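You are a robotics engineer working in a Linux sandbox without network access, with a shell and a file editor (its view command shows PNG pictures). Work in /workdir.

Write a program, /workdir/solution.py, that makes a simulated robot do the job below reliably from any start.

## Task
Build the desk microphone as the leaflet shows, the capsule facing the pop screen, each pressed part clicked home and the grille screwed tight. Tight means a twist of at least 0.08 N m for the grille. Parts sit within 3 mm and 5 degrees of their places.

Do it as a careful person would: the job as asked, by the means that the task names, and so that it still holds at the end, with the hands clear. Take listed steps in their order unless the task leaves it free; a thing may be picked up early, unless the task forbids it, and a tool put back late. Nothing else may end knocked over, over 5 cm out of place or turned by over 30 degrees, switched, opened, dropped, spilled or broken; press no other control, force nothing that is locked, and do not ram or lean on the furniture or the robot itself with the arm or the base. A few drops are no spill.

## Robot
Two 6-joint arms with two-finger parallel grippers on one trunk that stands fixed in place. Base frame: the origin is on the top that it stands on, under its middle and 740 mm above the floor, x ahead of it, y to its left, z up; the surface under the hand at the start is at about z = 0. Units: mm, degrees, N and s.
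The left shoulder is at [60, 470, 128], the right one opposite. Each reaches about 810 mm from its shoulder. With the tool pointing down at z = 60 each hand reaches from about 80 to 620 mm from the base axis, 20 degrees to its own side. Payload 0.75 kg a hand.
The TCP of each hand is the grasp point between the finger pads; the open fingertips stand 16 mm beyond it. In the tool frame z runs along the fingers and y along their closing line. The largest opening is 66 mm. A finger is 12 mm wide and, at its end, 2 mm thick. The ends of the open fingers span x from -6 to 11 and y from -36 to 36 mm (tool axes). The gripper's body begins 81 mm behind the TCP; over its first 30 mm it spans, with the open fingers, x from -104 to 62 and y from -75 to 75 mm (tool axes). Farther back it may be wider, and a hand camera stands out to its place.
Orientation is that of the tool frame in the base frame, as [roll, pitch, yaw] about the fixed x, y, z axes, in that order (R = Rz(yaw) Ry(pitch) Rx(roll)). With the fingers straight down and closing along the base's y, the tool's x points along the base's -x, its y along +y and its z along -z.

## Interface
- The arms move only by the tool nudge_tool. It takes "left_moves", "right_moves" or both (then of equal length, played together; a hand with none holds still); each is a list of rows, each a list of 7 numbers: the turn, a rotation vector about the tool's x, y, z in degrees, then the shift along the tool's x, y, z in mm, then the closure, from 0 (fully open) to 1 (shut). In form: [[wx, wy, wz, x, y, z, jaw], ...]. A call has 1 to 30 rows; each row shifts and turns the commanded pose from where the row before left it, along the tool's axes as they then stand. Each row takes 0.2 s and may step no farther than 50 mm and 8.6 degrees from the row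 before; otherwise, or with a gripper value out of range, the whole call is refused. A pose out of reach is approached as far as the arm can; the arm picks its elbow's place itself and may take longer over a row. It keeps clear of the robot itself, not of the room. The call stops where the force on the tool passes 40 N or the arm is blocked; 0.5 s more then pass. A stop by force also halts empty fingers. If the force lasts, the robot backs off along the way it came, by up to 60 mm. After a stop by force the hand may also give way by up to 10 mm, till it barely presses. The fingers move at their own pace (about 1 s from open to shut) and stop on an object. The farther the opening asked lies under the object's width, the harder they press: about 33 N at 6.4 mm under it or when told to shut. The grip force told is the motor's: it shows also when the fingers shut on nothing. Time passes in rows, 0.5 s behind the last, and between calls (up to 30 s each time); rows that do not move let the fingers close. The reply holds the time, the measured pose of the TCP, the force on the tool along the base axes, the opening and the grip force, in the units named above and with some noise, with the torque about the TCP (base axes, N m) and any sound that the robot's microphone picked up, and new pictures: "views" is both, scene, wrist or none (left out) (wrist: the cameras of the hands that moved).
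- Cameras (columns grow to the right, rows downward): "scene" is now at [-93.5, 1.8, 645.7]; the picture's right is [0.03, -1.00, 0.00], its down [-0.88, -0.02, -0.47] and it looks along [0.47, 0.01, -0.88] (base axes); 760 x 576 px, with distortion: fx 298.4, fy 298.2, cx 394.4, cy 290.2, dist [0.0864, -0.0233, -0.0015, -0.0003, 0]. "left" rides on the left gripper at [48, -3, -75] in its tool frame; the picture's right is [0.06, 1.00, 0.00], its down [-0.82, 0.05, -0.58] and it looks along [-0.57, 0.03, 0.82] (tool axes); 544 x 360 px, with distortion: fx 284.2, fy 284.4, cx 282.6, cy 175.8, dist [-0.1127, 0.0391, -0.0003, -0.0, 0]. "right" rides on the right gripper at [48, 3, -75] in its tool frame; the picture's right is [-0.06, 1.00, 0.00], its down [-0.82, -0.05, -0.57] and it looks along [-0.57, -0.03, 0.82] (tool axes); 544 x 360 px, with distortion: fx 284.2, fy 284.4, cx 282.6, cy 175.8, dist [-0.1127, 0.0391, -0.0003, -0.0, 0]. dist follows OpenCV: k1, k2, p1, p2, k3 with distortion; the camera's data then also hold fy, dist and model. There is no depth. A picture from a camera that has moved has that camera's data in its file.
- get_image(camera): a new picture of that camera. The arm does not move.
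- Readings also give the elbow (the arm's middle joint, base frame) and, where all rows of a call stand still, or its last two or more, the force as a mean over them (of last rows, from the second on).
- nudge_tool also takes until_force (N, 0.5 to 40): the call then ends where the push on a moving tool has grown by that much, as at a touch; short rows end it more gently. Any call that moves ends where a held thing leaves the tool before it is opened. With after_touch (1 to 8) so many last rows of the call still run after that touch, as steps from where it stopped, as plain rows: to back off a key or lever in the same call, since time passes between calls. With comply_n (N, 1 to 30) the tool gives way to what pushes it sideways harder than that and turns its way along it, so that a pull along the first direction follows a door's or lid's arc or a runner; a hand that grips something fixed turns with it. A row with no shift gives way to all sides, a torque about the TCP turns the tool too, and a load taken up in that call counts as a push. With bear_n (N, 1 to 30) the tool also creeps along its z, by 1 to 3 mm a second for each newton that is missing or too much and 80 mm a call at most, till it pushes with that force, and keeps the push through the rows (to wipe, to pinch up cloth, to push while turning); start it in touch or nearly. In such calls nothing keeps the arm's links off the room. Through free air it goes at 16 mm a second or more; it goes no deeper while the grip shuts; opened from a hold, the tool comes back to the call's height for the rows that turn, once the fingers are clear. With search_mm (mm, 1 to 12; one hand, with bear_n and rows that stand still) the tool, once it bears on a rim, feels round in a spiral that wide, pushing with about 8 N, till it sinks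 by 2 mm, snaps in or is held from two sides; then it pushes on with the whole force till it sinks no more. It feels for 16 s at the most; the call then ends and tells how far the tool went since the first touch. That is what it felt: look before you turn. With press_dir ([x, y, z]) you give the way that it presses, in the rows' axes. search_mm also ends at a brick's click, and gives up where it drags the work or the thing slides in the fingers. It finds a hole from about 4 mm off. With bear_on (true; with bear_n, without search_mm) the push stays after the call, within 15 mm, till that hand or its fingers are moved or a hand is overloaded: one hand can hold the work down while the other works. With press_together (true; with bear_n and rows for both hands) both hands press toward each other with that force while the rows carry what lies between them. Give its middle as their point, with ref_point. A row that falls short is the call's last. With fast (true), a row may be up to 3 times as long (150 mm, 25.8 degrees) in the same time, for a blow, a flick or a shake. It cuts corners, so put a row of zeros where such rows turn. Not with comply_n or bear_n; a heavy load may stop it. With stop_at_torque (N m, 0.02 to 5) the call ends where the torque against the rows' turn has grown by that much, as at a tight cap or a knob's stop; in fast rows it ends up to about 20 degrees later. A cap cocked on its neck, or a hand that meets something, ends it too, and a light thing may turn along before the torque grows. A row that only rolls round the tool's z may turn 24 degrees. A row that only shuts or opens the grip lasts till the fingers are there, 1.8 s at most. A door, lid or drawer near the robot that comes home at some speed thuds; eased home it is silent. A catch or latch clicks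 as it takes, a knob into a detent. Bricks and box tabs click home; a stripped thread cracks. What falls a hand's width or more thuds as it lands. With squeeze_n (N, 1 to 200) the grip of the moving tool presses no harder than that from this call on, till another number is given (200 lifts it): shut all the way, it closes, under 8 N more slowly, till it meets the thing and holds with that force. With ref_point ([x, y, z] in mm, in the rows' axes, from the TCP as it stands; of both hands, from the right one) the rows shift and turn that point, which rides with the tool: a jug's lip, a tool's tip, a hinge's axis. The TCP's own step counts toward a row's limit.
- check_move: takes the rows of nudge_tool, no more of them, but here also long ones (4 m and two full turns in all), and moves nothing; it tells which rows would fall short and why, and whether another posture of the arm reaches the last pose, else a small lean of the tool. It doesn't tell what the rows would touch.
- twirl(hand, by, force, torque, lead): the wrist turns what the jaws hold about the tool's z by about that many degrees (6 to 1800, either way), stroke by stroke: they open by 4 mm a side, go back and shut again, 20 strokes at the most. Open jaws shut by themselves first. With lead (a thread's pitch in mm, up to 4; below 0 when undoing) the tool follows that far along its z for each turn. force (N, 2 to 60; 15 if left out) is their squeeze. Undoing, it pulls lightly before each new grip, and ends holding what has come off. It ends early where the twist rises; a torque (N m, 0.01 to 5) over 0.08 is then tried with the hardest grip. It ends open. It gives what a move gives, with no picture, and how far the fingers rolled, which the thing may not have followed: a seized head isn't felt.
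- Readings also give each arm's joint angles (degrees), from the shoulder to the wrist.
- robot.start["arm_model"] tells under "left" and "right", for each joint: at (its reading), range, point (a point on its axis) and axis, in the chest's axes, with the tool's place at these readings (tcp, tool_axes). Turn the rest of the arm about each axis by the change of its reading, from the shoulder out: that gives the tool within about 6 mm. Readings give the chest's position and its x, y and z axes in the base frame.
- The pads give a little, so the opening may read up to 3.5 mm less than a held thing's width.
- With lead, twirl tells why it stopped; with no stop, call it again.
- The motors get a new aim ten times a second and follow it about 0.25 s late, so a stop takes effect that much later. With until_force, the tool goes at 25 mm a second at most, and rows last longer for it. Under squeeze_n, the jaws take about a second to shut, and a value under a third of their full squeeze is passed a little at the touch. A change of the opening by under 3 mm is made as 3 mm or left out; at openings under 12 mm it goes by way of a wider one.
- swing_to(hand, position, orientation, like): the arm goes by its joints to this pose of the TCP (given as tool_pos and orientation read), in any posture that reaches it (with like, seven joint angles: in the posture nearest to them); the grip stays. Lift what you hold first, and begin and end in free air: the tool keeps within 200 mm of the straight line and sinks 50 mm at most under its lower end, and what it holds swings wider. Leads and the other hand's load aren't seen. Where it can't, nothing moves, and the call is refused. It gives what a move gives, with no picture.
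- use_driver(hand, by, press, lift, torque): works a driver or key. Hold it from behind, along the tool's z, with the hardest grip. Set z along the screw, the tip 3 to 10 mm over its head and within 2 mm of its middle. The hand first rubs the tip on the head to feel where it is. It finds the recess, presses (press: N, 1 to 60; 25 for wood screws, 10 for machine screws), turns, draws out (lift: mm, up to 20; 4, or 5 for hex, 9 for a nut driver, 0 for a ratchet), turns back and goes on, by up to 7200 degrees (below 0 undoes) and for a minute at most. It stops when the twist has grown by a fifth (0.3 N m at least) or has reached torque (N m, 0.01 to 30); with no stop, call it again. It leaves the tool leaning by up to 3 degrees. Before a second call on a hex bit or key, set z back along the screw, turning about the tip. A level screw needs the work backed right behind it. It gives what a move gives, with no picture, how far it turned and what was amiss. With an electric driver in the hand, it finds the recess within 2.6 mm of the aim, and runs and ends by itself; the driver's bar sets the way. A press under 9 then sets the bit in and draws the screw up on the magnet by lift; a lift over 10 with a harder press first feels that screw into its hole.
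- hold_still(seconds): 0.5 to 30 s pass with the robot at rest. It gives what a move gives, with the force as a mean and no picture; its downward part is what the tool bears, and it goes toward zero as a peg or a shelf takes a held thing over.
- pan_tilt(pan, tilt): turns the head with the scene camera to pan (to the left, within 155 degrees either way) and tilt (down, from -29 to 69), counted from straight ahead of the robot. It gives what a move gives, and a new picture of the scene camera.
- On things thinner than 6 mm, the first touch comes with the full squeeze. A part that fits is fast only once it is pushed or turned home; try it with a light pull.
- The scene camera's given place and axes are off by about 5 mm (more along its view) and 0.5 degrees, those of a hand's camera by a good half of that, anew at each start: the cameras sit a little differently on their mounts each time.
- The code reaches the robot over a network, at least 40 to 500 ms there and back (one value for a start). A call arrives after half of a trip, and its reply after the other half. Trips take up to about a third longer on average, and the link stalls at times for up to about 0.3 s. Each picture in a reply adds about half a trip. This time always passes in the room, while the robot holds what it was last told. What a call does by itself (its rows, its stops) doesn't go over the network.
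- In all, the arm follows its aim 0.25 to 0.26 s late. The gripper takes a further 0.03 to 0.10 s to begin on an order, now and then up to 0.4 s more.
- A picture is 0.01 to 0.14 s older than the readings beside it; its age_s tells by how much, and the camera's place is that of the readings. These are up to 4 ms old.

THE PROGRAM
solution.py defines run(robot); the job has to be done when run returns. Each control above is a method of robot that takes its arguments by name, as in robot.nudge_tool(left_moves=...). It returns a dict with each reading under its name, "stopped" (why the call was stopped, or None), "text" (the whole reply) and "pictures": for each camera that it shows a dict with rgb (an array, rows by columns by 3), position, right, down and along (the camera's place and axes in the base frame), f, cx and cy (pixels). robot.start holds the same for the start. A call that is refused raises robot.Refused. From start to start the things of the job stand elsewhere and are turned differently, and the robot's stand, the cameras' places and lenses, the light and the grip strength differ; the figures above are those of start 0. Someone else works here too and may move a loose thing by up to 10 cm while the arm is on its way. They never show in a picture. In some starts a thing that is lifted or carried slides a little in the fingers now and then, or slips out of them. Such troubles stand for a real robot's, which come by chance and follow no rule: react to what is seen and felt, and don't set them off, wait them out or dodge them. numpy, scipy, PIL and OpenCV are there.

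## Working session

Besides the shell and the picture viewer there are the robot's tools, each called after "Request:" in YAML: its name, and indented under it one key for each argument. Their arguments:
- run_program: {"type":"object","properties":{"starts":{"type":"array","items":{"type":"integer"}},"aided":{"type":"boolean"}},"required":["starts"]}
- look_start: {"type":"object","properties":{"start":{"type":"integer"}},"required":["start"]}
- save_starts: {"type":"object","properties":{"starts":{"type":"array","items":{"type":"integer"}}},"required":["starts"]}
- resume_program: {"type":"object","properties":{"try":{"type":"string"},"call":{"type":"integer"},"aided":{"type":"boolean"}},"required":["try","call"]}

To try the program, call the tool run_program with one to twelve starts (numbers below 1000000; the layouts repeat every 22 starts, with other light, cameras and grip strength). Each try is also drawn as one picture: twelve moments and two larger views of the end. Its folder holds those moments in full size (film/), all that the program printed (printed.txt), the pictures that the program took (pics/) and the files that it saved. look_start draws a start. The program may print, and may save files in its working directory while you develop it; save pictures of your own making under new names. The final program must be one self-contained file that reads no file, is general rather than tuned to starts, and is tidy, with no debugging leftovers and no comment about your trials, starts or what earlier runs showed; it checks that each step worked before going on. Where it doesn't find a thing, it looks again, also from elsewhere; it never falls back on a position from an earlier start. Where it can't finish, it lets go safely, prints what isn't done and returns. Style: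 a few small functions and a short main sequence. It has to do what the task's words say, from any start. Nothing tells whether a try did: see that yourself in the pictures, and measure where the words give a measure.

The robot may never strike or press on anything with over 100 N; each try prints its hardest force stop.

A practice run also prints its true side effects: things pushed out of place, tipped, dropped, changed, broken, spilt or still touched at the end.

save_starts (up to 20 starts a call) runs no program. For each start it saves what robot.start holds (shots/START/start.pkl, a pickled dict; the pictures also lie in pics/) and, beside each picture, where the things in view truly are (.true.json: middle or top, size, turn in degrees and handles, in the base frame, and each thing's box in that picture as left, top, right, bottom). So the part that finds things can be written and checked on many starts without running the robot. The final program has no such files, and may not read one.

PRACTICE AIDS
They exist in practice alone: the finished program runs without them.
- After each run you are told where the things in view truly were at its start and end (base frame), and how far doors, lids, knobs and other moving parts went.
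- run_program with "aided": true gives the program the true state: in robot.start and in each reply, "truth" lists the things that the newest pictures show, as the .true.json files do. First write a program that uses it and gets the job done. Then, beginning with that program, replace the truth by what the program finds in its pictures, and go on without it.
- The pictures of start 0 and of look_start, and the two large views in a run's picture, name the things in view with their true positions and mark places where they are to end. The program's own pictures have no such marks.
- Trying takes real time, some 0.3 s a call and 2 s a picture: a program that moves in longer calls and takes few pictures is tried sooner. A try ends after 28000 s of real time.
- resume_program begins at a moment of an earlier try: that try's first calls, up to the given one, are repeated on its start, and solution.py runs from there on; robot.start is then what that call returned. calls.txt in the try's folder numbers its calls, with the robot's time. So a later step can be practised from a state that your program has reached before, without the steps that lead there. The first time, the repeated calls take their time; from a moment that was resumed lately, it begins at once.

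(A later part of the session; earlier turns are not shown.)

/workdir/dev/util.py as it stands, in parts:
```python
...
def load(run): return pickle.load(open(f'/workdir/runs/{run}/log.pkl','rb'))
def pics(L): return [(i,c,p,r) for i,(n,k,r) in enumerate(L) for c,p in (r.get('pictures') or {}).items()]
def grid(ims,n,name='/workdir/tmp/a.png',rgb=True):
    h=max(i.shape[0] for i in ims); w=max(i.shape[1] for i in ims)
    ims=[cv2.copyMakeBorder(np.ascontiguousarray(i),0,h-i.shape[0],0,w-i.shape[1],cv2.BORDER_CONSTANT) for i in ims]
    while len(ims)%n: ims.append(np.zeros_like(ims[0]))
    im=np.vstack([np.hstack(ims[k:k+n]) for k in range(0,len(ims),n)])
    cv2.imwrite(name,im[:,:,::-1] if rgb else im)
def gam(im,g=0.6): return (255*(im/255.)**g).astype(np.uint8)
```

```bash
cd /workdir && ls -la . dev tmp runs && cat dev/vis.py
```

```text
.:
total 40
drwxr-xr-x  8 agent agent 4096 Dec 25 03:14 .
drwxr-xr-x 22 root  root  4096 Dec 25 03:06 ..
drwxr-xr-x  2 agent agent 4096 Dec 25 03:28 dev
drwxr-xr-x  2 agent agent 4096 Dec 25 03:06 pics
drwxr-xr-x 11 agent agent 4096 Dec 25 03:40 runs
drwxr-xr-x 42 agent agent 4096 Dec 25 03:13 shots
-rw-r--r--  1 agent agent 5309 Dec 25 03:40 solution.py
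drwxr-xr-x  3 agent agent 4096 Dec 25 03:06 start0
drwxr-xr-x  2 agent agent 4096 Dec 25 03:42 tmp

dev:
total 36
drwxr-xr-x 2 agent agent  4096 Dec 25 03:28 .
drwxr-xr-x 8 agent agent  4096 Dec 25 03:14 ..
-rw-r--r-- 1 agent agent  1562 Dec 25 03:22 kin.py
-rw-r--r-- 1 agent agent  2506 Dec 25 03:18 lib0.py
-rw-r--r-- 1 agent agent   689 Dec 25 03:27 util.py
-rw-r--r-- 1 agent agent 12437 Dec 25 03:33 vis.py

runs:
total 44
drwxr-xr-x 11 agent agent 4096 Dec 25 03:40 .
drwxr-xr-x  8 agent agent 4096 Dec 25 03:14 ..
drwxr-xr-x  3 agent agent 4096 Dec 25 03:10 002_start1
drwxr-xr-x  4 agent agent 4096 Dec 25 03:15 004_start2
drwxr-xr-x  4 agent agent 4096 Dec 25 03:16 005_start2
drwxr-xr-x  4 agent agent 4096 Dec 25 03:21 006_start2
drwxr-xr-x  4 agent agent 4096 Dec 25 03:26 007_start11
drwxr-xr-x  4 agent agent 4096 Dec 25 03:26 007_start13
drwxr-xr-x  4 agent agent 4096 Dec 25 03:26 007_start2
drwxr-xr-x  4 agent agent 4096 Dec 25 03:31 008_start2
drwxr-xr-x  4 agent agent 4096 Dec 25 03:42 009_start2

tmp:
total 595212
drwxr-xr-x 2 agent agent      4096 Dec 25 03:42 .
drwxr-xr-x 8 agent agent      4096 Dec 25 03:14 ..
-rw-r--r-- 1 agent agent     26841 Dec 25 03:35 D.pkl
-rw-r--r-- 1 agent agent 301302989 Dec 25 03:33 V.pkl
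-rw-r--r-- 1 agent agent 301303596 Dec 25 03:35 V2.pkl
-rw-r--r-- 1 agent agent   1551946 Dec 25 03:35 a.png
-rw-r--r-- 1 agent agent       854 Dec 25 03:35 e1.py
-rw-r--r-- 1 agent agent      2061 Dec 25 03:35 e2.py
-rw-r--r-- 1 agent agent       955 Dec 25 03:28 f1.py
-rw-r--r-- 1 agent agent      2178 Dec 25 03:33 f2.py
-rw-r--r-- 1 agent agent      1556 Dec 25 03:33 f3.py
-rw-r--r-- 1 agent agent      2146 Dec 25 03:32 g1.py
-rw-r--r-- 1 agent agent       815 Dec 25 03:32 g2.py
-rw-r--r-- 1 agent agent       681 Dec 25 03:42 k1.py
-rw-r--r-- 1 agent agent   2601510 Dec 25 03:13 m1.png
-rw-r--r-- 1 agent agent   2649698 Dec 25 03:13 m2.png
-rw-r--r-- 1 agent agent       436 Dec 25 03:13 mont.py
import cv2
import numpy as np
from scipy.spatial.transform import Rotation
np.set_printoptions(precision=2, suppress=True, linewidth=200)
X, Y, Z = np.eye(3)

def unit(v):
    v = np.asarray(v, float)
    return v / np.maximum(np.linalg.norm(v, axis=-1, keepdims=True), 1e-9)

def pose(place=(0, 0, 0), axes=np.eye(3)):
    T = np.eye(4)
    T[:3, :3], T[:3, 3] = axes, place
    return T

def shift(x=0, y=0, z=0):
    return pose((x, y, z))

def turn(axis, degrees):
    return pose(axes=Rotation.from_rotvec(np.asarray(axis) * degrees, degrees=True).as_matrix())

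def twist(v):
    return pose(v[3:], Rotation.from_rotvec(v[:3], degrees=True).as_matrix())

def untwist(T):
    return np.r_[Rotation.from_matrix(T[:3, :3]).as_rotvec(degrees=True), T[:3, 3]]

def inv(T):
    return pose(-T[:3, :3].T @ T[:3, 3], T[:3, :3].T)

def apply(T, points):
    return np.asarray(points) @ T[:3, :3].T + T[:3, 3]

class Solid:
    """A round or square prism along z with softened edges; a hole is only its mouth's outline."""
    def __init__(s, size, z0, z1, at=(0, 0), bevel=0.5, crease=1.0, weight=1.0, mark=False, n=None, base=1.0):
        s.round = np.isscalar(size)
        s.half = np.r_[np.broadcast_to(size, 2), z1 - z0] / 2
        s.mid = np.r_[at, (z0 + z1) / 2]
        s.bevel, s.crease, s.weight, s.mark, s.base = bevel, crease, weight, mark, base
        s.n = n or [int(np.clip(round(2 * h / 2.5), 3, 24)) for h in s.half]

    def edges(s, eye):
        """points, tangents and the two face normals at each"""
        h = s.half - (0 if s.mark else s.bevel)
        out = []
        def add(p, t, a, b):
            out.append(np.stack(np.broadcast_arrays(p, t, a, b), 1))
        if s.round:
            a = np.linspace(0, 2 * np.pi, 3 * s.n[0] + 6, endpoint=False)
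            r = np.c_[np.cos(a), np.sin(a), 0 * a]
            for up in ([1] if s.mark else [1, -1]):
                add(r * h[0] + up * h[2] * Z, np.cross(Z, r), up * Z, r)
            if not s.mark:
                e = eye - s.mid
                half = np.arccos(min(s.half[0] / max(np.hypot(e[0], e[1]), 1e-6), 1))
                for b in np.arctan2(e[1], e[0]) + np.array([half, -half]):
                    r = np.array([np.cos(b), np.sin(b), 0])
                    add(r * h[0] + np.outer(np.linspace(-.85, .85, s.n[2]), Z * h[2]), Z, r, r)
        else:
            E = np.eye(3)
            for i, j, k in ((0, 1, 2), (1, 0, 2), (2, 0, 1)):
                for a in (1, -1):
                    for b in (1, -1):
                        if not s.mark or (k == 2 and b == 1):
                            line = np.outer(np.linspace(-1, 1, 2 * s.n[i] + 1)[1::2], E[i] * h[i])
                            add(line + a * h[j] * E[j] + b * h[k] * E[k], E[i], b * E[k], a * E[j])
        return np.concatenate(out).transpose(1, 0, 2)

    def outline(s, eye):
        p, t, a, b = s.edges(eye)
        p = p + s.mid
        v = unit(eye - p)
        fa, fb = (a * v).sum(1), (b * v).sum(1)
        if s.mark:
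            return p, t, s.weight * (fa > 0.15)
        limb = (a == b).all(1)
        crease = (fa > 0) & (fb > 0) & ~limb
        n = np.where((crease | limb)[:, None], a + b, a * np.abs(fb)[:, None] + b * np.abs(fa)[:, None])
        w = np.where(crease, s.crease * np.clip(4 * np.minimum(fa, fb), 0, 1), (fa > 0) | (fb > 0))
        w = np.where(limb, np.clip(4 * np.hypot(v[:, 0], v[:, 1]) - .4, 0, 1), w) * np.where(a[:, 2] < 0, s.base, 1)
        return p + s.bevel * unit(n), t, s.weight * w

    def hides(s, points, eye, grow=-0.4):
        if s.mark:
            return np.zeros(len(points), bool)
        o, d, h = eye - s.mid, points - eye, s.half + grow
        d = np.where(np.abs(d) < 1e-9, 1e-9, d)
        ends = np.sort([(-h - o) / d, (h - o) / d], 0)
        near, far = ends[0].max(1), ends[1].min(1)
        if s.round:
            a, b = (d[:, :2] ** 2).sum(1), d[:, :2] @ o[:2]
            root = np.sqrt(np.maximum(b * b - a * (o[:2] @ o[:2] - h[0] ** 2), 0))
            near, far = np.maximum(near, (-b - root) / a), np.minimum(far, (-b + root) / a)
        return (near < far) & (near < 1) & (far > 0)

def outline(shape, eye):
    out = []
    for s in shape:
        p, t, w = s.outline(eye)
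        for o in shape:
            if o is not s:
                w = w * ~o.hides(p, eye)
        out.append((p, t, w))
    return [np.concatenate(x) for x in zip(*out)]

class Picture:
    def __init__(s, pic):
        s.rgb = pic['rgb']
        s.read = pose(pic['position'], np.column_stack([pic['right'], pic['down'], pic['along']]))
        s.read[:3, :3] = Rotation.from_matrix(s.read[:3, :3]).as_matrix()
        s.focal = np.array([pic['f'], pic.get('fy', pic['f'])])
        s.centre = np.array([pic['cx'], pic['cy']])
        s.dist = np.asarray(pic.get('dist', np.zeros(5)), float)
        s.tone = np.sqrt(cv2.GaussianBlur(s.rgb.astype(np.float32), (0, 0), 0.7) + 4)
        s.free = np.ones(s.rgb.shape[:2], np.uint8)
        s._maps = None

    def project(s, points):
        k1, k2, p1, p2, k3 = s.dist
        x, y = np.clip(points[..., :2] / np.maximum(points[..., 2:], 1), -1.6, 1.6).T
        r = x * x + y * y
        g = 1 + r * (k1 + r * (k2 + r * k3))
        return np.array([x * g + 2 * p1 * x * y + p2 * (r + 2 * x * x), y * g + p1 * (r + 2 * y * y) + 2 * p2 * x * y]).T * s.focal + s.centre

    def rays(s, pixels):
        K = np.array([[s.focal[0], 0, s.centre[0]], [0, s.focal[1], s.centre[1]], [0, 0, 1]])
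        xy = cv2.undistortPoints(np.asarray(pixels, float).reshape(-1, 1, 2), K, s.dist).reshape(-1, 2)
        return np.c_[xy, np.ones(len(xy))]

    def shows(s, uv):
        h, w = s.free.shape
        u, v = np.round(uv).astype(int).T
        return (u > 2) & (u < w - 3) & (v > 2) & (v < h - 3) & (s.free[v.clip(0, h - 1), u.clip(0, w - 1)] > 0)

    def trace(s, shape, T, cover=()):
        """model points that the picture should show as edges: points, pixels, normals, weights"""
        p, t, w = outline(shape, inv(T)[:3, 3])
        pc = apply(T, p)
        for other, U in cover:
            for o in other:
                w = w * ~o.hides(apply(inv(U), pc), inv(U)[:3, 3], 1.0)
        uv = s.project(pc)
        along = s.project(apply(T, p + 0.1 * t)) - uv
        keep = (w > 0.02) & s.shows(uv) & (pc[:, 2] > 20)
        return p[keep], uv[keep], unit(along[keep])[:, ::-1] * [1, -1], w[keep], keep

    def profile(s, uv, n, reach):
        d = np.arange(-reach - 1, reach + 1.01, 0.5)
        at = uv[:, None, None] + d[None, :, None, None] * n[:, None, None] + np.array([-1.2, 0, 1.2])[:, None] * (n[:, ::-1] * [1, -1])[:, None, None]
        at = at.reshape(len(uv), -1, 2).astype(np.float32)
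        line = cv2.remap(s.tone, at[..., 0], at[..., 1], cv2.INTER_LINEAR, borderMode=cv2.BORDER_REPLICATE).reshape(len(uv), len(d), 3, 3).mean(2)
        g = (line[:, 2:] - line[:, :-2])
        grey = g.mean(2, keepdims=True)
        return d[1:-1], np.sqrt(grey[..., 0] ** 2 + 1.0 * ((g - grey) ** 2).sum(2))

    def nearest_edges(s, uv, n, spread):
        d, g = s.profile(uv, n, np.ceil(2.5 * spread))
        peak = (g[:, 1:-1] >= g[:, :-2]) & (g[:, 1:-1] > g[:, 2:])
        merit = peak * np.sqrt(np.maximum(g[:, 1:-1] - 0.04, 0)) * np.exp(-0.5 * (d[1:-1] / spread) ** 2)
        k, i = merit.argmax(1) + 1, np.arange(len(g))
        a, b, c = g[i, k - 1], g[i, k], g[i, k + 1]
        off = d[k] + 0.25 * (a - c) / np.minimum(a - 2 * b + c, -1e-6)
        ok = merit.max(1) > 0
        return np.where(ok, off, 0), ok * b * b / (b * b + 0.2 ** 2)

    def maps(s):
        if s._maps is None:
            tone = cv2.GaussianBlur(s.tone, (0, 0), 0.8)
            gx, gy = (cv2.Sobel(tone, cv2.CV_32F, a, 1 - a, scale=1 / 8) for a in (1, 0))
            xx, xy, yy = ((a * b).mean(2) for a, b in ((gx, gx), (gx, gy), (gy, gy)))
            m = [np.sqrt(np.maximum(xx * c * c + 2 * xy * c * n + yy * n * n, 0)) for c, n in ((np.cos(a), np.sin(a)) for a in np.arange(12) * np.pi / 12)]
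            m = [np.tanh(np.maximum(m[k] - m[k - 6], 0) / 0.2) for k in range(12)]
            s._maps = np.array([np.where(s.free > 0, x, 0.15) for x in m], np.float32)
        return s._maps

    def slide(s, shape, T, reach, cover=()):
        """best shift of the whole outline within the picture: score, pose"""
        p, uv, n, w, _ = s.trace(shape, T, cover)
        if len(p) < 10:
            return 0, T
        maps = np.pad(s.maps(), ((0, 0), (reach, reach), (reach, reach)), constant_values=0.15)
        total = np.zeros((2 * reach + 1,) * 2, np.float32)
        for (u, v), k, weight in zip(np.round(uv).astype(int), np.round(np.arctan2(n[:, 1], n[:, 0]) * 12 / np.pi).astype(int) % 12, w):
            total += weight * maps[k, v:v + 2 * reach + 1, u:u + 2 * reach + 1]
        dv, du = np.array(np.unravel_index(total.argmax(), total.shape)) - reach
        a, b = unit(s.rays([uv.mean(0), uv.mean(0) + [du, dv]]))
        return total.max() / w.sum(), twist(np.r_[np.degrees(np.cross(a, b)), 0, 0, 0]) @ T

def jacobian(pic, T, p, n):
    uv = pic.project(apply(T, p))
    return np.column_stack([((pic.project(apply(T @ twist(0.01 * e), p)) - uv) * n).sum(1) / 0.01 for e in np.eye(6)])

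def refine(pic, shape, T, sigma, spreads=(5, 3, 2, 1.5, 1.2, 1.2), cover=(), prior=None):
    prior = T if prior is None else prior
    P = np.diag(1 / np.asarray(sigma, float) ** 2)
    for spread in spreads:
        p, uv, n, w0, _ = pic.trace(shape, T, cover)
        if len(p) < 8:
            return T, 0, P
        off, strength = pic.nearest_edges(uv, n, spread)
        J, was, step = jacobian(pic, T, p, n), untwist(inv(prior) @ T), np.zeros(6)
        for _ in range(5):
            w = w0 * strength / (1 + ((off - J @ step) / (0.6 * spread)) ** 2) ** 2 / 4
            H = J.T * w @ J + P
            step = np.linalg.solve(H, J.T * w @ off - P @ was)
        T = T @ twist(step)
    return T, 4 * w.sum() / w0.sum(), H

def draw(pic, items, scale=2, crop=None, g=0.6):
    im = (255 * (pic.rgb / 255.) ** g).astype(np.uint8)
    im = np.where(pic.free[..., None] > 0, im, im * [1, .8, .8]).astype(np.uint8)
    im = cv2.resize(im, None, fx=scale, fy=scale, interpolation=cv2.INTER_CUBIC)
    for k, it in enumerate(items):
        p, uv, n, w, _ = pic.trace(*it)
        for a in (uv + .5) * scale - .5:
            cv2.circle(im, tuple(np.round(a * 16).astype(int)), 14, [(0, 255, 0), (255, 0, 255), (255, 255, 0), (0, 255, 255)][k % 4], -1, cv2.LINE_AA, 4)
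    if crop is not None:
        x, y, w, h = [int(c * scale) for c in crop]
        im = im[max(y, 0):y + h, max(x, 0):x + w]
    return im

class Wire:
    """Straight edges that always show."""
    mark = True
    def __init__(s, lines):
        s.p = np.concatenate([a + np.outer(np.linspace(.08, .92, n), b - a) for a, b, n in lines])
        s.t = np.concatenate([np.tile(unit(b - a), (n, 1)) for a, b, n in lines])
    def outline(s, eye):
        return s.p, s.t, np.ones(len(s.p))
    def hides(s, points, eye, grow=0):
        return np.zeros(len(points), bool)

FINGER = np.array([[17.4, 19.7, -25], [9.2, 2.1, 16], [9.2, 0, 16], [-0.5, 0, 16], [-22.7, 6.1, -45]])

def finger_corners(opening):
    return [(FINGER + [0, opening / 2, 0]) * [1, s, 1] for s in (1, -1)]

def finger_edges(opening):
    return [Wire([(c[i], c[j], n) for c in finger_corners(opening) for i, j, n in ((0, 1, 16), (2, 3, 8), (3, 4, 16))])]

def mask_fingers(pic, mount, opening):
    for c, side in zip(finger_corners(opening), (2000, -2000)):
        uv = pic.project(apply(inv(mount), c))
        k = uv[1] + (uv[0] - uv[1]) * min(1.6, 30 / (uv[0, 1] - uv[1, 1]) if opening < 40 else 1.6)
        far = uv[3] + 1.6 * (uv[4] - uv[3])
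        poly = np.round([k, *uv[1:4], far, [side, 900], [side, k[1]]]).astype(np.int32)
        cv2.fillPoly(pic.free, [poly], 0)
        cv2.polylines(pic.free, [poly], True, 0, 7)

def find_mount(pic, T0, opening):
    sh = finger_edges(opening)
    res = [refine(pic, sh, inv(T0) @ shift(dx, dy, dz), [.3, .3, .3, 4, 4, 4], (8, 5, 3, 2, 1.5), prior=inv(T0))
           for dx, dy, dz in [(a, b, c) for a in (-4, 0, 4) for b in (-3, 0, 3) for c in (-4, 0, 4)][::2]]
    T, q, H = max(res, key=lambda a: a[1])
    return inv(T), q
MOUNT={'right':twist(np.array([-26.9,-28.55,90.16,48,3,-75])),'left':twist(np.array([-28.07,-26.48,83.6,48,-3,-75]))}
def tool(r,s): return pose(r[s+'_tool_pos'],Rotation.from_euler('xyz',r[s+'_orientation'],degrees=True).as_matrix())
```

```bash
cd /workdir && cat dev/kin.py dev/lib0.py dev/util.py && cat tmp/f3.py && cat tmp/e2.py
```

```text
import numpy as np
from scipy.spatial.transform import Rotation as Rot
np.set_printoptions(precision=2, suppress=True, linewidth=200)
def rz(a):
    c,s=np.cos(np.radians(a)),np.sin(np.radians(a)); return np.array([[c,-s,0],[s,c,0],[0,0,1]])
def ry(a):
    c,s=np.cos(np.radians(a)),np.sin(np.radians(a)); return np.array([[c,0,s],[0,1,0],[-s,0,c]])
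SG={'left':-1,'right':1}
def fk(side,q,G=(60,300,300,199.8,128)):
    s=SG[side]; A=rz(s*q[0]); B=A@ry(q[1]+q[2])
    W=np.array([60,-470*s,G[4]])+A@ry(q[1])@[G[0],0,G[1]]+B[:,2]*G[2]
    R=B@rz(s*q[3])@ry(q[4])@rz(s*q[5])
    return W+R[:,2]*G[3],R
def ik(side,p,R,like,G=(60,300,300,199.8,128)):
    s=SG[side]; w=p-R[:,2]*G[3]-[60,-470*s,G[4]]
    q1=s*np.degrees(np.arctan2(w[1],w[0])); r=np.hypot(w[0],w[1]); d=np.hypot(r,w[2]); a=np.hypot(G[0],G[1]); b=G[2]
    el=np.degrees(np.arccos(np.clip((d*d-a*a-b*b)/(2*a*b),-1,1)))
    up=np.degrees(np.arctan2(r,w[2])-np.arccos(np.clip((d*d+a*a-b*b)/(2*a*d),-1,1)))
    off=np.degrees(np.arctan2(G[0],G[1])); q2=up-off; q3=el+off
    M=(rz(s*q1)@ry(q2+q3)).T@R
    best=None
    for sg in (1,-1):
        q5=sg*np.degrees(np.arccos(np.clip(M[2,2],-1,1)))
        q4=s*np.degrees(np.arctan2(sg*M[1,2],sg*M[0,2])); q6=s*np.degrees(np.arctan2(sg*M[2,1],-sg*M[2,0]))
        q=np.array([q1,q2,q3,q4,q5,q6])
        if best is None or np.abs(q-like).sum()<np.abs(best-like).sum(): best=q
    return best
def rd(r,side):
    return np.array(r[side+'_tool_pos']),Rot.from_euler('xyz',r[side+'_orientation'],degrees=True).as_matrix(),np.delete(r[side+'_joint angles'],2)
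import numpy as np, cv2, pickle, time
from scipy.spatial.transform import Rotation as Rot
np.set_printoptions(precision=1, suppress=True, linewidth=200)
def unit(v):
    v=np.asarray(v,float); return v/np.linalg.norm(v)
def frame(z,x):
    z=unit(z); x=np.asarray(x,float); x=unit(x-z*(x@z)); return np.column_stack([x,np.cross(z,x),z])
class Arm:
    def __init__(s,robot,side,r=None):
        s.robot=robot; s.side=side; s.jaw=0.0; s.read(r or robot.start); s.cp,s.cR=s.p.copy(),s.R.copy()
    def read(s,r):
        s.r=r
        s.p=np.array(r[s.side+'_tool_pos']); s.R=Rot.from_euler('xyz',r[s.side+'_orientation'],degrees=True).as_matrix()
        s.f=np.array(r[s.side+'_contact_force']); s.q=np.array(r[s.side+'_joint angles']); s.open=r[s.side+'_opening']
    def rows(s,p,R,jaw,step=40,astep=8):
        d=p-s.cp; w=Rot.from_matrix(s.cR.T@R).as_rotvec()
        n=max(1,int(np.ceil(max(np.linalg.norm(d)/step,np.degrees(np.linalg.norm(w))/astep))))
        out=[];Rk=s.cR.copy();dR=Rot.from_rotvec(w/n).as_matrix()
        for k in range(n):
            out.append(list(np.degrees(w/n))+list(Rk.T@d/n)+[jaw]); Rk=Rk@dR
        return [[float(v) for v in r] for r in out]
    def go(s,p,R=None,jaw=None,step=40,views=None,still=0,**kw):
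        p=np.asarray(p,float); R=s.cR if R is None else R
        if jaw is not None: s.jaw=jaw
        rows=s.rows(p,R,s.jaw,step)+[[0,0,0,0,0,0,s.jaw]]*still
        while rows:
            k=dict(kw)
            if views and len(rows)<=30: k['views']=views
            r=s.robot.nudge_tool(**{s.side+'_moves':rows[:30]},**k); rows=rows[30:]
            if r['stopped']: print('STOP',r['stopped']); break
        s.read(r); s.cp,s.cR=p.copy(),R.copy()
        print(s.side,'t',r['time'],'err',s.p-p,np.degrees(Rot.from_matrix(s.R@R.T).as_rotvec()),'f',s.f,'q',s.q)
        return r
def look(t,az,el,dist,off=20):
    a=np.radians(el+off); h=np.array([np.cos(np.radians(az)),np.sin(np.radians(az)),0])
    z=h*np.cos(a)+np.array([0,0,-np.sin(a)]); x=-h*np.sin(a)+np.array([0,0,-np.cos(a)])
    R=frame(z,x); b=np.radians(el); v=h*np.cos(b)+np.array([0,0,-np.sin(b)])
    p=np.array(t)-v*dist-R@np.array([48,0,-75])
    return p,R
class Rec:
    def __init__(s,robot): s._r=robot; s.log=[('start',{},robot.start)]; s.start=robot.start; s.Refused=robot.Refused
    def __getattr__(s,n):
        f=getattr(s._r,n)
        def g(**k):
            r=f(**k); s.log.append((n,k,r)); return r
        return g
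    def save(s): pickle.dump(s.log,open('log.pkl','wb'))
import pickle,cv2,numpy as np
def load(run): return pickle.load(open(f'/workdir/runs/{run}/log.pkl','rb'))
def pics(L): return [(i,c,p,r) for i,(n,k,r) in enumerate(L) for c,p in (r.get('pictures') or {}).items()]
def grid(ims,n,name='/workdir/tmp/a.png',rgb=True):
    h=max(i.shape[0] for i in ims); w=max(i.shape[1] for i in ims)
    ims=[cv2.copyMakeBorder(np.ascontiguousarray(i),0,h-i.shape[0],0,w-i.shape[1],cv2.BORDER_CONSTANT) for i in ims]
    while len(ims)%n: ims.append(np.zeros_like(ims[0]))
    im=np.vstack([np.hstack(ims[k:k+n]) for k in range(0,len(ims),n)])
    cv2.imwrite(name,im[:,:,::-1] if rgb else im)
def gam(im,g=0.6): return (255*(im/255.)**g).astype(np.uint8)
import sys; sys.path.insert(0,'dev'); sys.path.insert(0,'tmp')
from util import *
from vis import *
def foot(d):
    h,px,py,gx,gy,sx,sy,sh,ph,pd,sq,top,nd,nh,gd,gh,so,sm,bv=d
    return [Solid((180,110),0,h,bevel=bv,crease=0,n=[50,30,3]),Solid(pd,h,ph,(px,py),weight=.5,base=0,n=[5,5,12]),Solid((sq,sq),ph,top,(px,py),base=0,n=[4,4,4]),
      Solid(nd,h,h+nh,(gx,gy),weight=.5,n=[4,4,3]),Solid(gd,h+nh,gh,(gx,gy),weight=.5,base=0,n=[3,3,3]),Solid((so,so),h,sh,(sx,sy),weight=.7,base=.3,n=[6,6,4]),Solid((sm,sm),sh,sh,(sx,sy),mark=True,n=[4,4,3])]
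d=np.array([14,35,0,-12,-32,-60,0,30,58,12,8.5,73,11,2,4.5,25,18,9.5,2])
V=pickle.load(open('tmp/V.pkl','rb'))
for it in range(7):
    A=np.eye(len(d))*.3; b=np.zeros(len(d))
    for v in V:
        pic=v[2]; sh=foot(d)
        T,q,H=refine(pic,sh,v[5],[5,5,5,20,20,20],(4,3,2,1.5,1.2) if it in(0,3) else (1.5,1.2)); v[5]=T; v[6]=q; v[8]=np.sqrt(np.diag(np.linalg.inv(H)))
        if q<.5: continue
        p,uv,n,w0,keep=pic.trace(sh,T); off,st=pic.nearest_edges(uv,n,1.5); w=w0*st/(1+(off/1.5)**2)**2
        J=jacobian(pic,T,p,n)
        D=np.column_stack([((pic.project(apply(T,outline(foot(d+.01*e),inv(T)[:3,3])[0][keep]))-uv)*n).sum(1)/.01 for e in np.eye(len(d))]).clip(-10,10)
        Hi=np.linalg.inv(J.T*w@J+np.eye(6)*.01); D=D-J@Hi@(J.T*w@D)
        A+=D.T*w@D; b+=D.T*w@off
    d=d+1.5*np.linalg.solve(A,b); print(d,np.mean([v[6] for v in V]))
print(np.array([v[6] for v in V]))
pickle.dump(V,open('tmp/V2.pkl','wb'))
grid([draw(v[2],[(foot(d),v[5])],3,(140,20,270,170)) for v in V[17:32:4]],2)
import sys; sys.path.insert(0,'dev'); sys.path.insert(0,'tmp')
from util import *
from vis import *
from kin import *
from scipy.optimize import least_squares
D=pickle.load(open('tmp/D.pkl','rb'))
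G=np.array((59.6,300,300,199.8,128))
def model(c,q,P):
    a=np.radians(q); 
    T0,R0=fk(c,q,G); z=R0[:,2]
    s=SG[c]; A=rz(s*q[0]); B=A@ry(q[1]+q[2]); C=B@rz(s*q[3])
    W=T0-199.8*z; S=np.array([60,-470*s,128]); E=S+A@ry(q[1])@[59.6,0,300]
    com=W+80*z
    tq=lambda o,ax,pts: sum(m*np.cross(p-o,-Z)@ax for m,p in pts)/300
    g=np.array([0,tq(S,A[:,1],[(.8,(S+E)/2),(.6,(E+W)/2),(.8,com)]),tq(E,A[:,1],[(.6,(E+W)/2),(.8,com)]),tq(W,s*B[:,2],[(.8,com)]),tq(W,C[:,1],[(.8,com)]),0])
    dq=P['off']+P['sag']*g+P['gain']*np.radians(q-[70,20,80,0,85,0])
    p,R=fk(c,q+dq,G+np.r_[P['len'],0,0])
    return shift(*S)@twist(P['base'])@shift(*-S)@pose(p,R)@twist(P['tool'])
SZ={'off':6,'sag':6,'gain':6,'len':3,'base':6,'tool':6}
SIG={'off':[3]*6,'sag':[1]*6,'gain':[1]*6,'len':[2]*3,'base':[2,2,2,5,5,5],'tool':[3,3,3,5,5,5]}
for use in (['off'],['off','sag'],['tool'],['base','tool'],['off','tool'],['off','sag','tool'],['off','base','tool'],['off','sag','gain','len','base','tool']):
  print(use)
  for run in ('007_start2','007_start11','007_start13'):
    R=[d for d in D if d[0]==run]; arms=sorted({d[1] for d in R}); n=sum(SZ[u] for u in use)
    def un(x):
        P={k:np.zeros(v) for k,v in SZ.items()}; i=0
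        for u in use: P[u]=x[i:i+SZ[u]]; i+=SZ[u]
        return P
    def f(x,raw=False):
        out=[]
        for _,c,q,F,T,mt,sd in R:
            P=un(x[3+n*arms.index(c):]); e=untwist(inv(F@shift(x[0],x[1])@turn(Z,x[2])@shift(0,0,25))@model(c,q,P)@mt@T@shift(0,0,25))
            out.append(e if raw else e/[.2,.2,.15,.3,.3,.5])
        return np.array(out) if raw else np.r_[np.concatenate(out),x[:3]/.3,x[3:]/np.tile(np.concatenate([SIG[u] for u in use]),len(arms))]
    o=least_squares(f,np.zeros(3+n*len(arms)),loss='soft_l1')
    print('  ',run,f(o.x,True).std(0),'|',*[o.x[3+n*k:3+n*k+n] for k in range(len(arms))] if n<=18 else '')
```

```bash
cd /workdir && rm tmp/V.pkl tmp/V2.pkl; ls start0/pics pics shots/0 shots/0/pics runs/006_start2/pics; cat shots/0/pics/*scene*.true.json | head -c 3000
```

```text
pics:

runs/006_start2/pics:
000_left.json
000_left.png
000_right.json
000_right.png
000_scene.json
000_scene.png
003_left.json
003_left.png
007_left.json
007_left.png
011_left.json
011_left.png
015_left.json
015_left.png
018_left.json
018_left.png
022_left.json
022_left.png
026_left.json
026_left.png
030_left.json
030_left.png
033_left.json
033_left.png
037_left.json
037_left.png
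041_left.json
041_left.png
045_left.json
045_left.png
050_right.json
050_right.png
054_right.json
054_right.png
058_right.json
058_right.png
061_right.json
061_right.png
065_right.json
065_right.png
069_right.json
069_right.png
073_right.json
073_right.png
076_right.json
076_right.png
080_right.json
080_right.png
084_right.json
084_right.png
088_right.json
088_right.png
092_right.json
092_right.png

shots/0:
pics
start.pkl

shots/0/pics:
000_left.json
000_left.png
000_left.true.json
000_right.json
000_right.png
000_right.true.json
000_scene.json
000_scene.png
000_scene.true.json

start0/pics:
000_left.json
000_left.png
000_right.json
000_right.png
000_scene.json
000_scene.png
{"time_s": 0.0, "things": [{"name": "microphone foot", "centre": [213.0, 25.0, 37.0], "size": [180.0, 110.0, 74.0], "yaw": 124.0, "tilt": 0, "foot_top_z": [0.0, 74.0], "box": [345, 268, 432, 340]}, {"name": "stem tube", "centre": [50.0, 201.0, 15.0], "size": [22.0, 22.0, 29.0], "yaw": 50.0, "tilt": 0, "foot_top_z": [0.0, 29.0], "box": [294, 361, 310, 376]}, {"name": "rubber damper", "centre": [171.0, 181.0, 6.0], "size": [38.0, 38.0, 12.0], "yaw": -154.0, "tilt": 0, "foot_top_z": [0.0, 12.0], "box": [312, 309, 330, 326]}, {"name": "brass band", "centre": [111.0, 306.0, 5.0], "size": [53.0, 53.0, 10.0], "yaw": 46.0, "tilt": 0, "foot_top_z": [0.0, 10.0], "box": [247, 329, 274, 354]}, {"name": "body sleeve", "centre": [353.0, 255.0, 32.0], "size": [50.0, 50.0, 63.0], "yaw": 2.0, "tilt": 0, "foot_top_z": [0.0, 63.0], "box": [286, 231, 313, 262]}, {"name": "gain knob", "centre": [26.0, -187.0, 9.0], "size": [23.0, 23.0, 17.0], "yaw": 173.0, "tilt": 0, "foot_top_z": [0.0, 17.0], "box": [481, 380, 495, 393]}, {"name": "bottom cup", "centre": [251.0, 260.0, 13.0], "size": [50.0, 50.0, 26.0], "yaw": 110.0, "tilt":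 0, "foot_top_z": [0.0, 26.0], "box": [282, 275, 304, 297]}, {"name": "circuit board", "centre": [310.0, -151.0, 37.0], "size": [12.0, 26.0, 62.0], "yaw": -97.0, "tilt": 0, "foot_top_z": [6.0, 69.0], "box": [458, 252, 465, 272]}, {"name": "capsule deck", "centre": [174.0, -265.0, 12.0], "size": [50.0, 50.0, 24.0], "yaw": 108.0, "tilt": 0, "foot_top_z": [0.0, 24.0], "box": [502, 310, 526, 332]}, {"name": "capsule", "centre": [77.0, -132.0, 6.0], "size": [12.0, 32.0, 45.0], "yaw": -169.0, "tilt": 90, "foot_top_z": [0.0, 12.0], "box": [451, 351, 467, 372]}, {"name": "grille", "centre": [380.0, -359.0, 25.0], "size": [50.0, 50.0, 65.0], "yaw": 118.0, "tilt": 90, "foot_top_z": [0.0, 50.0], "box": [529, 231, 559, 258]}, {"name": "pop screen", "centre": [297.0, -255.0, 109.0], "size": [14.0, 93.0, 206.0], "yaw": -97.0, "tilt": 0, "foot_top_z": [6.0, 212.0], "box": [500, 211, 538, 275]}, {"name": "parts rack", "centre": [304.0, -206.0, 10.0], "size": [150.0, 60.0, 20.0], "yaw": -97.0, "tilt": 0, "foot_top_z": [0.0, 20.0], "box": [450, 256, 514, 289]}, {"name": "microphone leaflet", "centre": [483.0, -55.0, 133.0], "size": [420.0, 193.0, 265.0], "yaw": -83.0, "tilt": 0, "foot_top_z": [0.0, 265.0], "box": [326, 104, 526, 252]}]}
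```

View /workdir/start0/pics/000_scene.png

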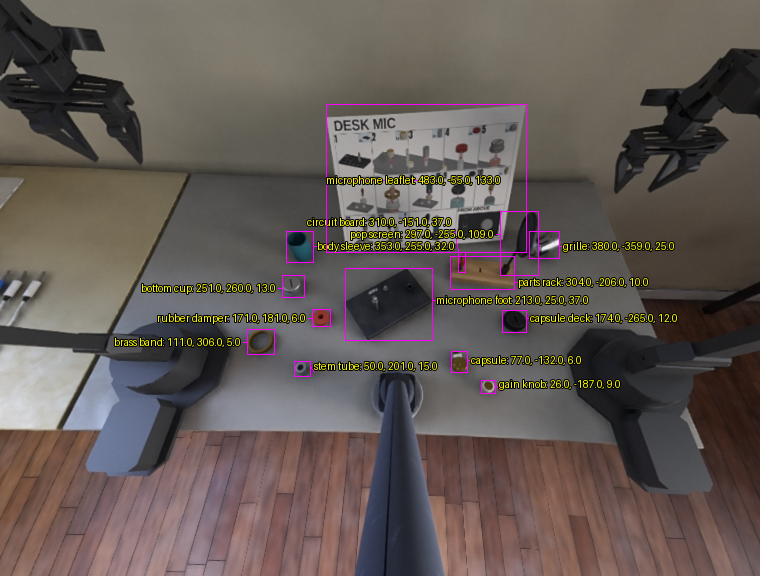

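```bash
cd /workdir && cat > tmp/v1.py <<'E'
import sys; sys.path.insert(0,'dev')
from util import *
L=load('006_start2'); P=pics(L)
print([(i,c) for i,c,p,r in P])
ims=[cv2.resize(gam(p['rgb'])[0:220,150:420][::-1,::-1],None,fx=1.6,fy=1.6,interpolation=cv2.INTER_CUBIC) for i,c,p,r in P[3:]]
grid(ims[:12],4,'tmp/a.png'); grid(ims[12:],4,'tmp/b.png')
E
python3 tmp/v1.py; ls runs/004_start2/pics runs/005_start2/pics
```

```text
[(0, 'scene'), (0, 'right'), (0, 'left'), (3, 'left'), (6, 'left'), (9, 'left'), (12, 'left'), (15, 'left'), (18, 'left'), (21, 'left'), (24, 'left'), (27, 'left'), (30, 'left'), (33, 'left'), (36, 'left'), (40, 'right'), (43, 'right'), (46, 'right'), (49, 'right'), (52, 'right'), (55, 'right'), (58, 'right'), (61, 'right'), (64, 'right'), (67, 'right'), (70, 'right'), (73, 'right')]
runs/004_start2/pics:
000_left.json
000_left.png
000_right.json
000_right.png
000_scene.json
000_scene.png
002_left.json
002_left.png
003_left.json
003_left.png
005_left.json
005_left.png
006_left.json
006_left.png
007_left.json
007_left.png
009_left.json
009_left.png
011_right.json
011_right.png
013_right.json
013_right.png
014_right.json
014_right.png

runs/005_start2/pics:
000_left.json
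000_left.png
000_right.json
000_right.png
000_scene.json
000_scene.png
002_left.json
002_left.png
003_left.json
003_left.png
005_left.json
005_left.png
006_left.json
006_left.png
007_left.json
007_left.png
010_right.json
010_right.png
011_right.json
011_right.png
012_right.json
012_right.png
013_right.json
013_right.png
015_right.json
015_right.png
```

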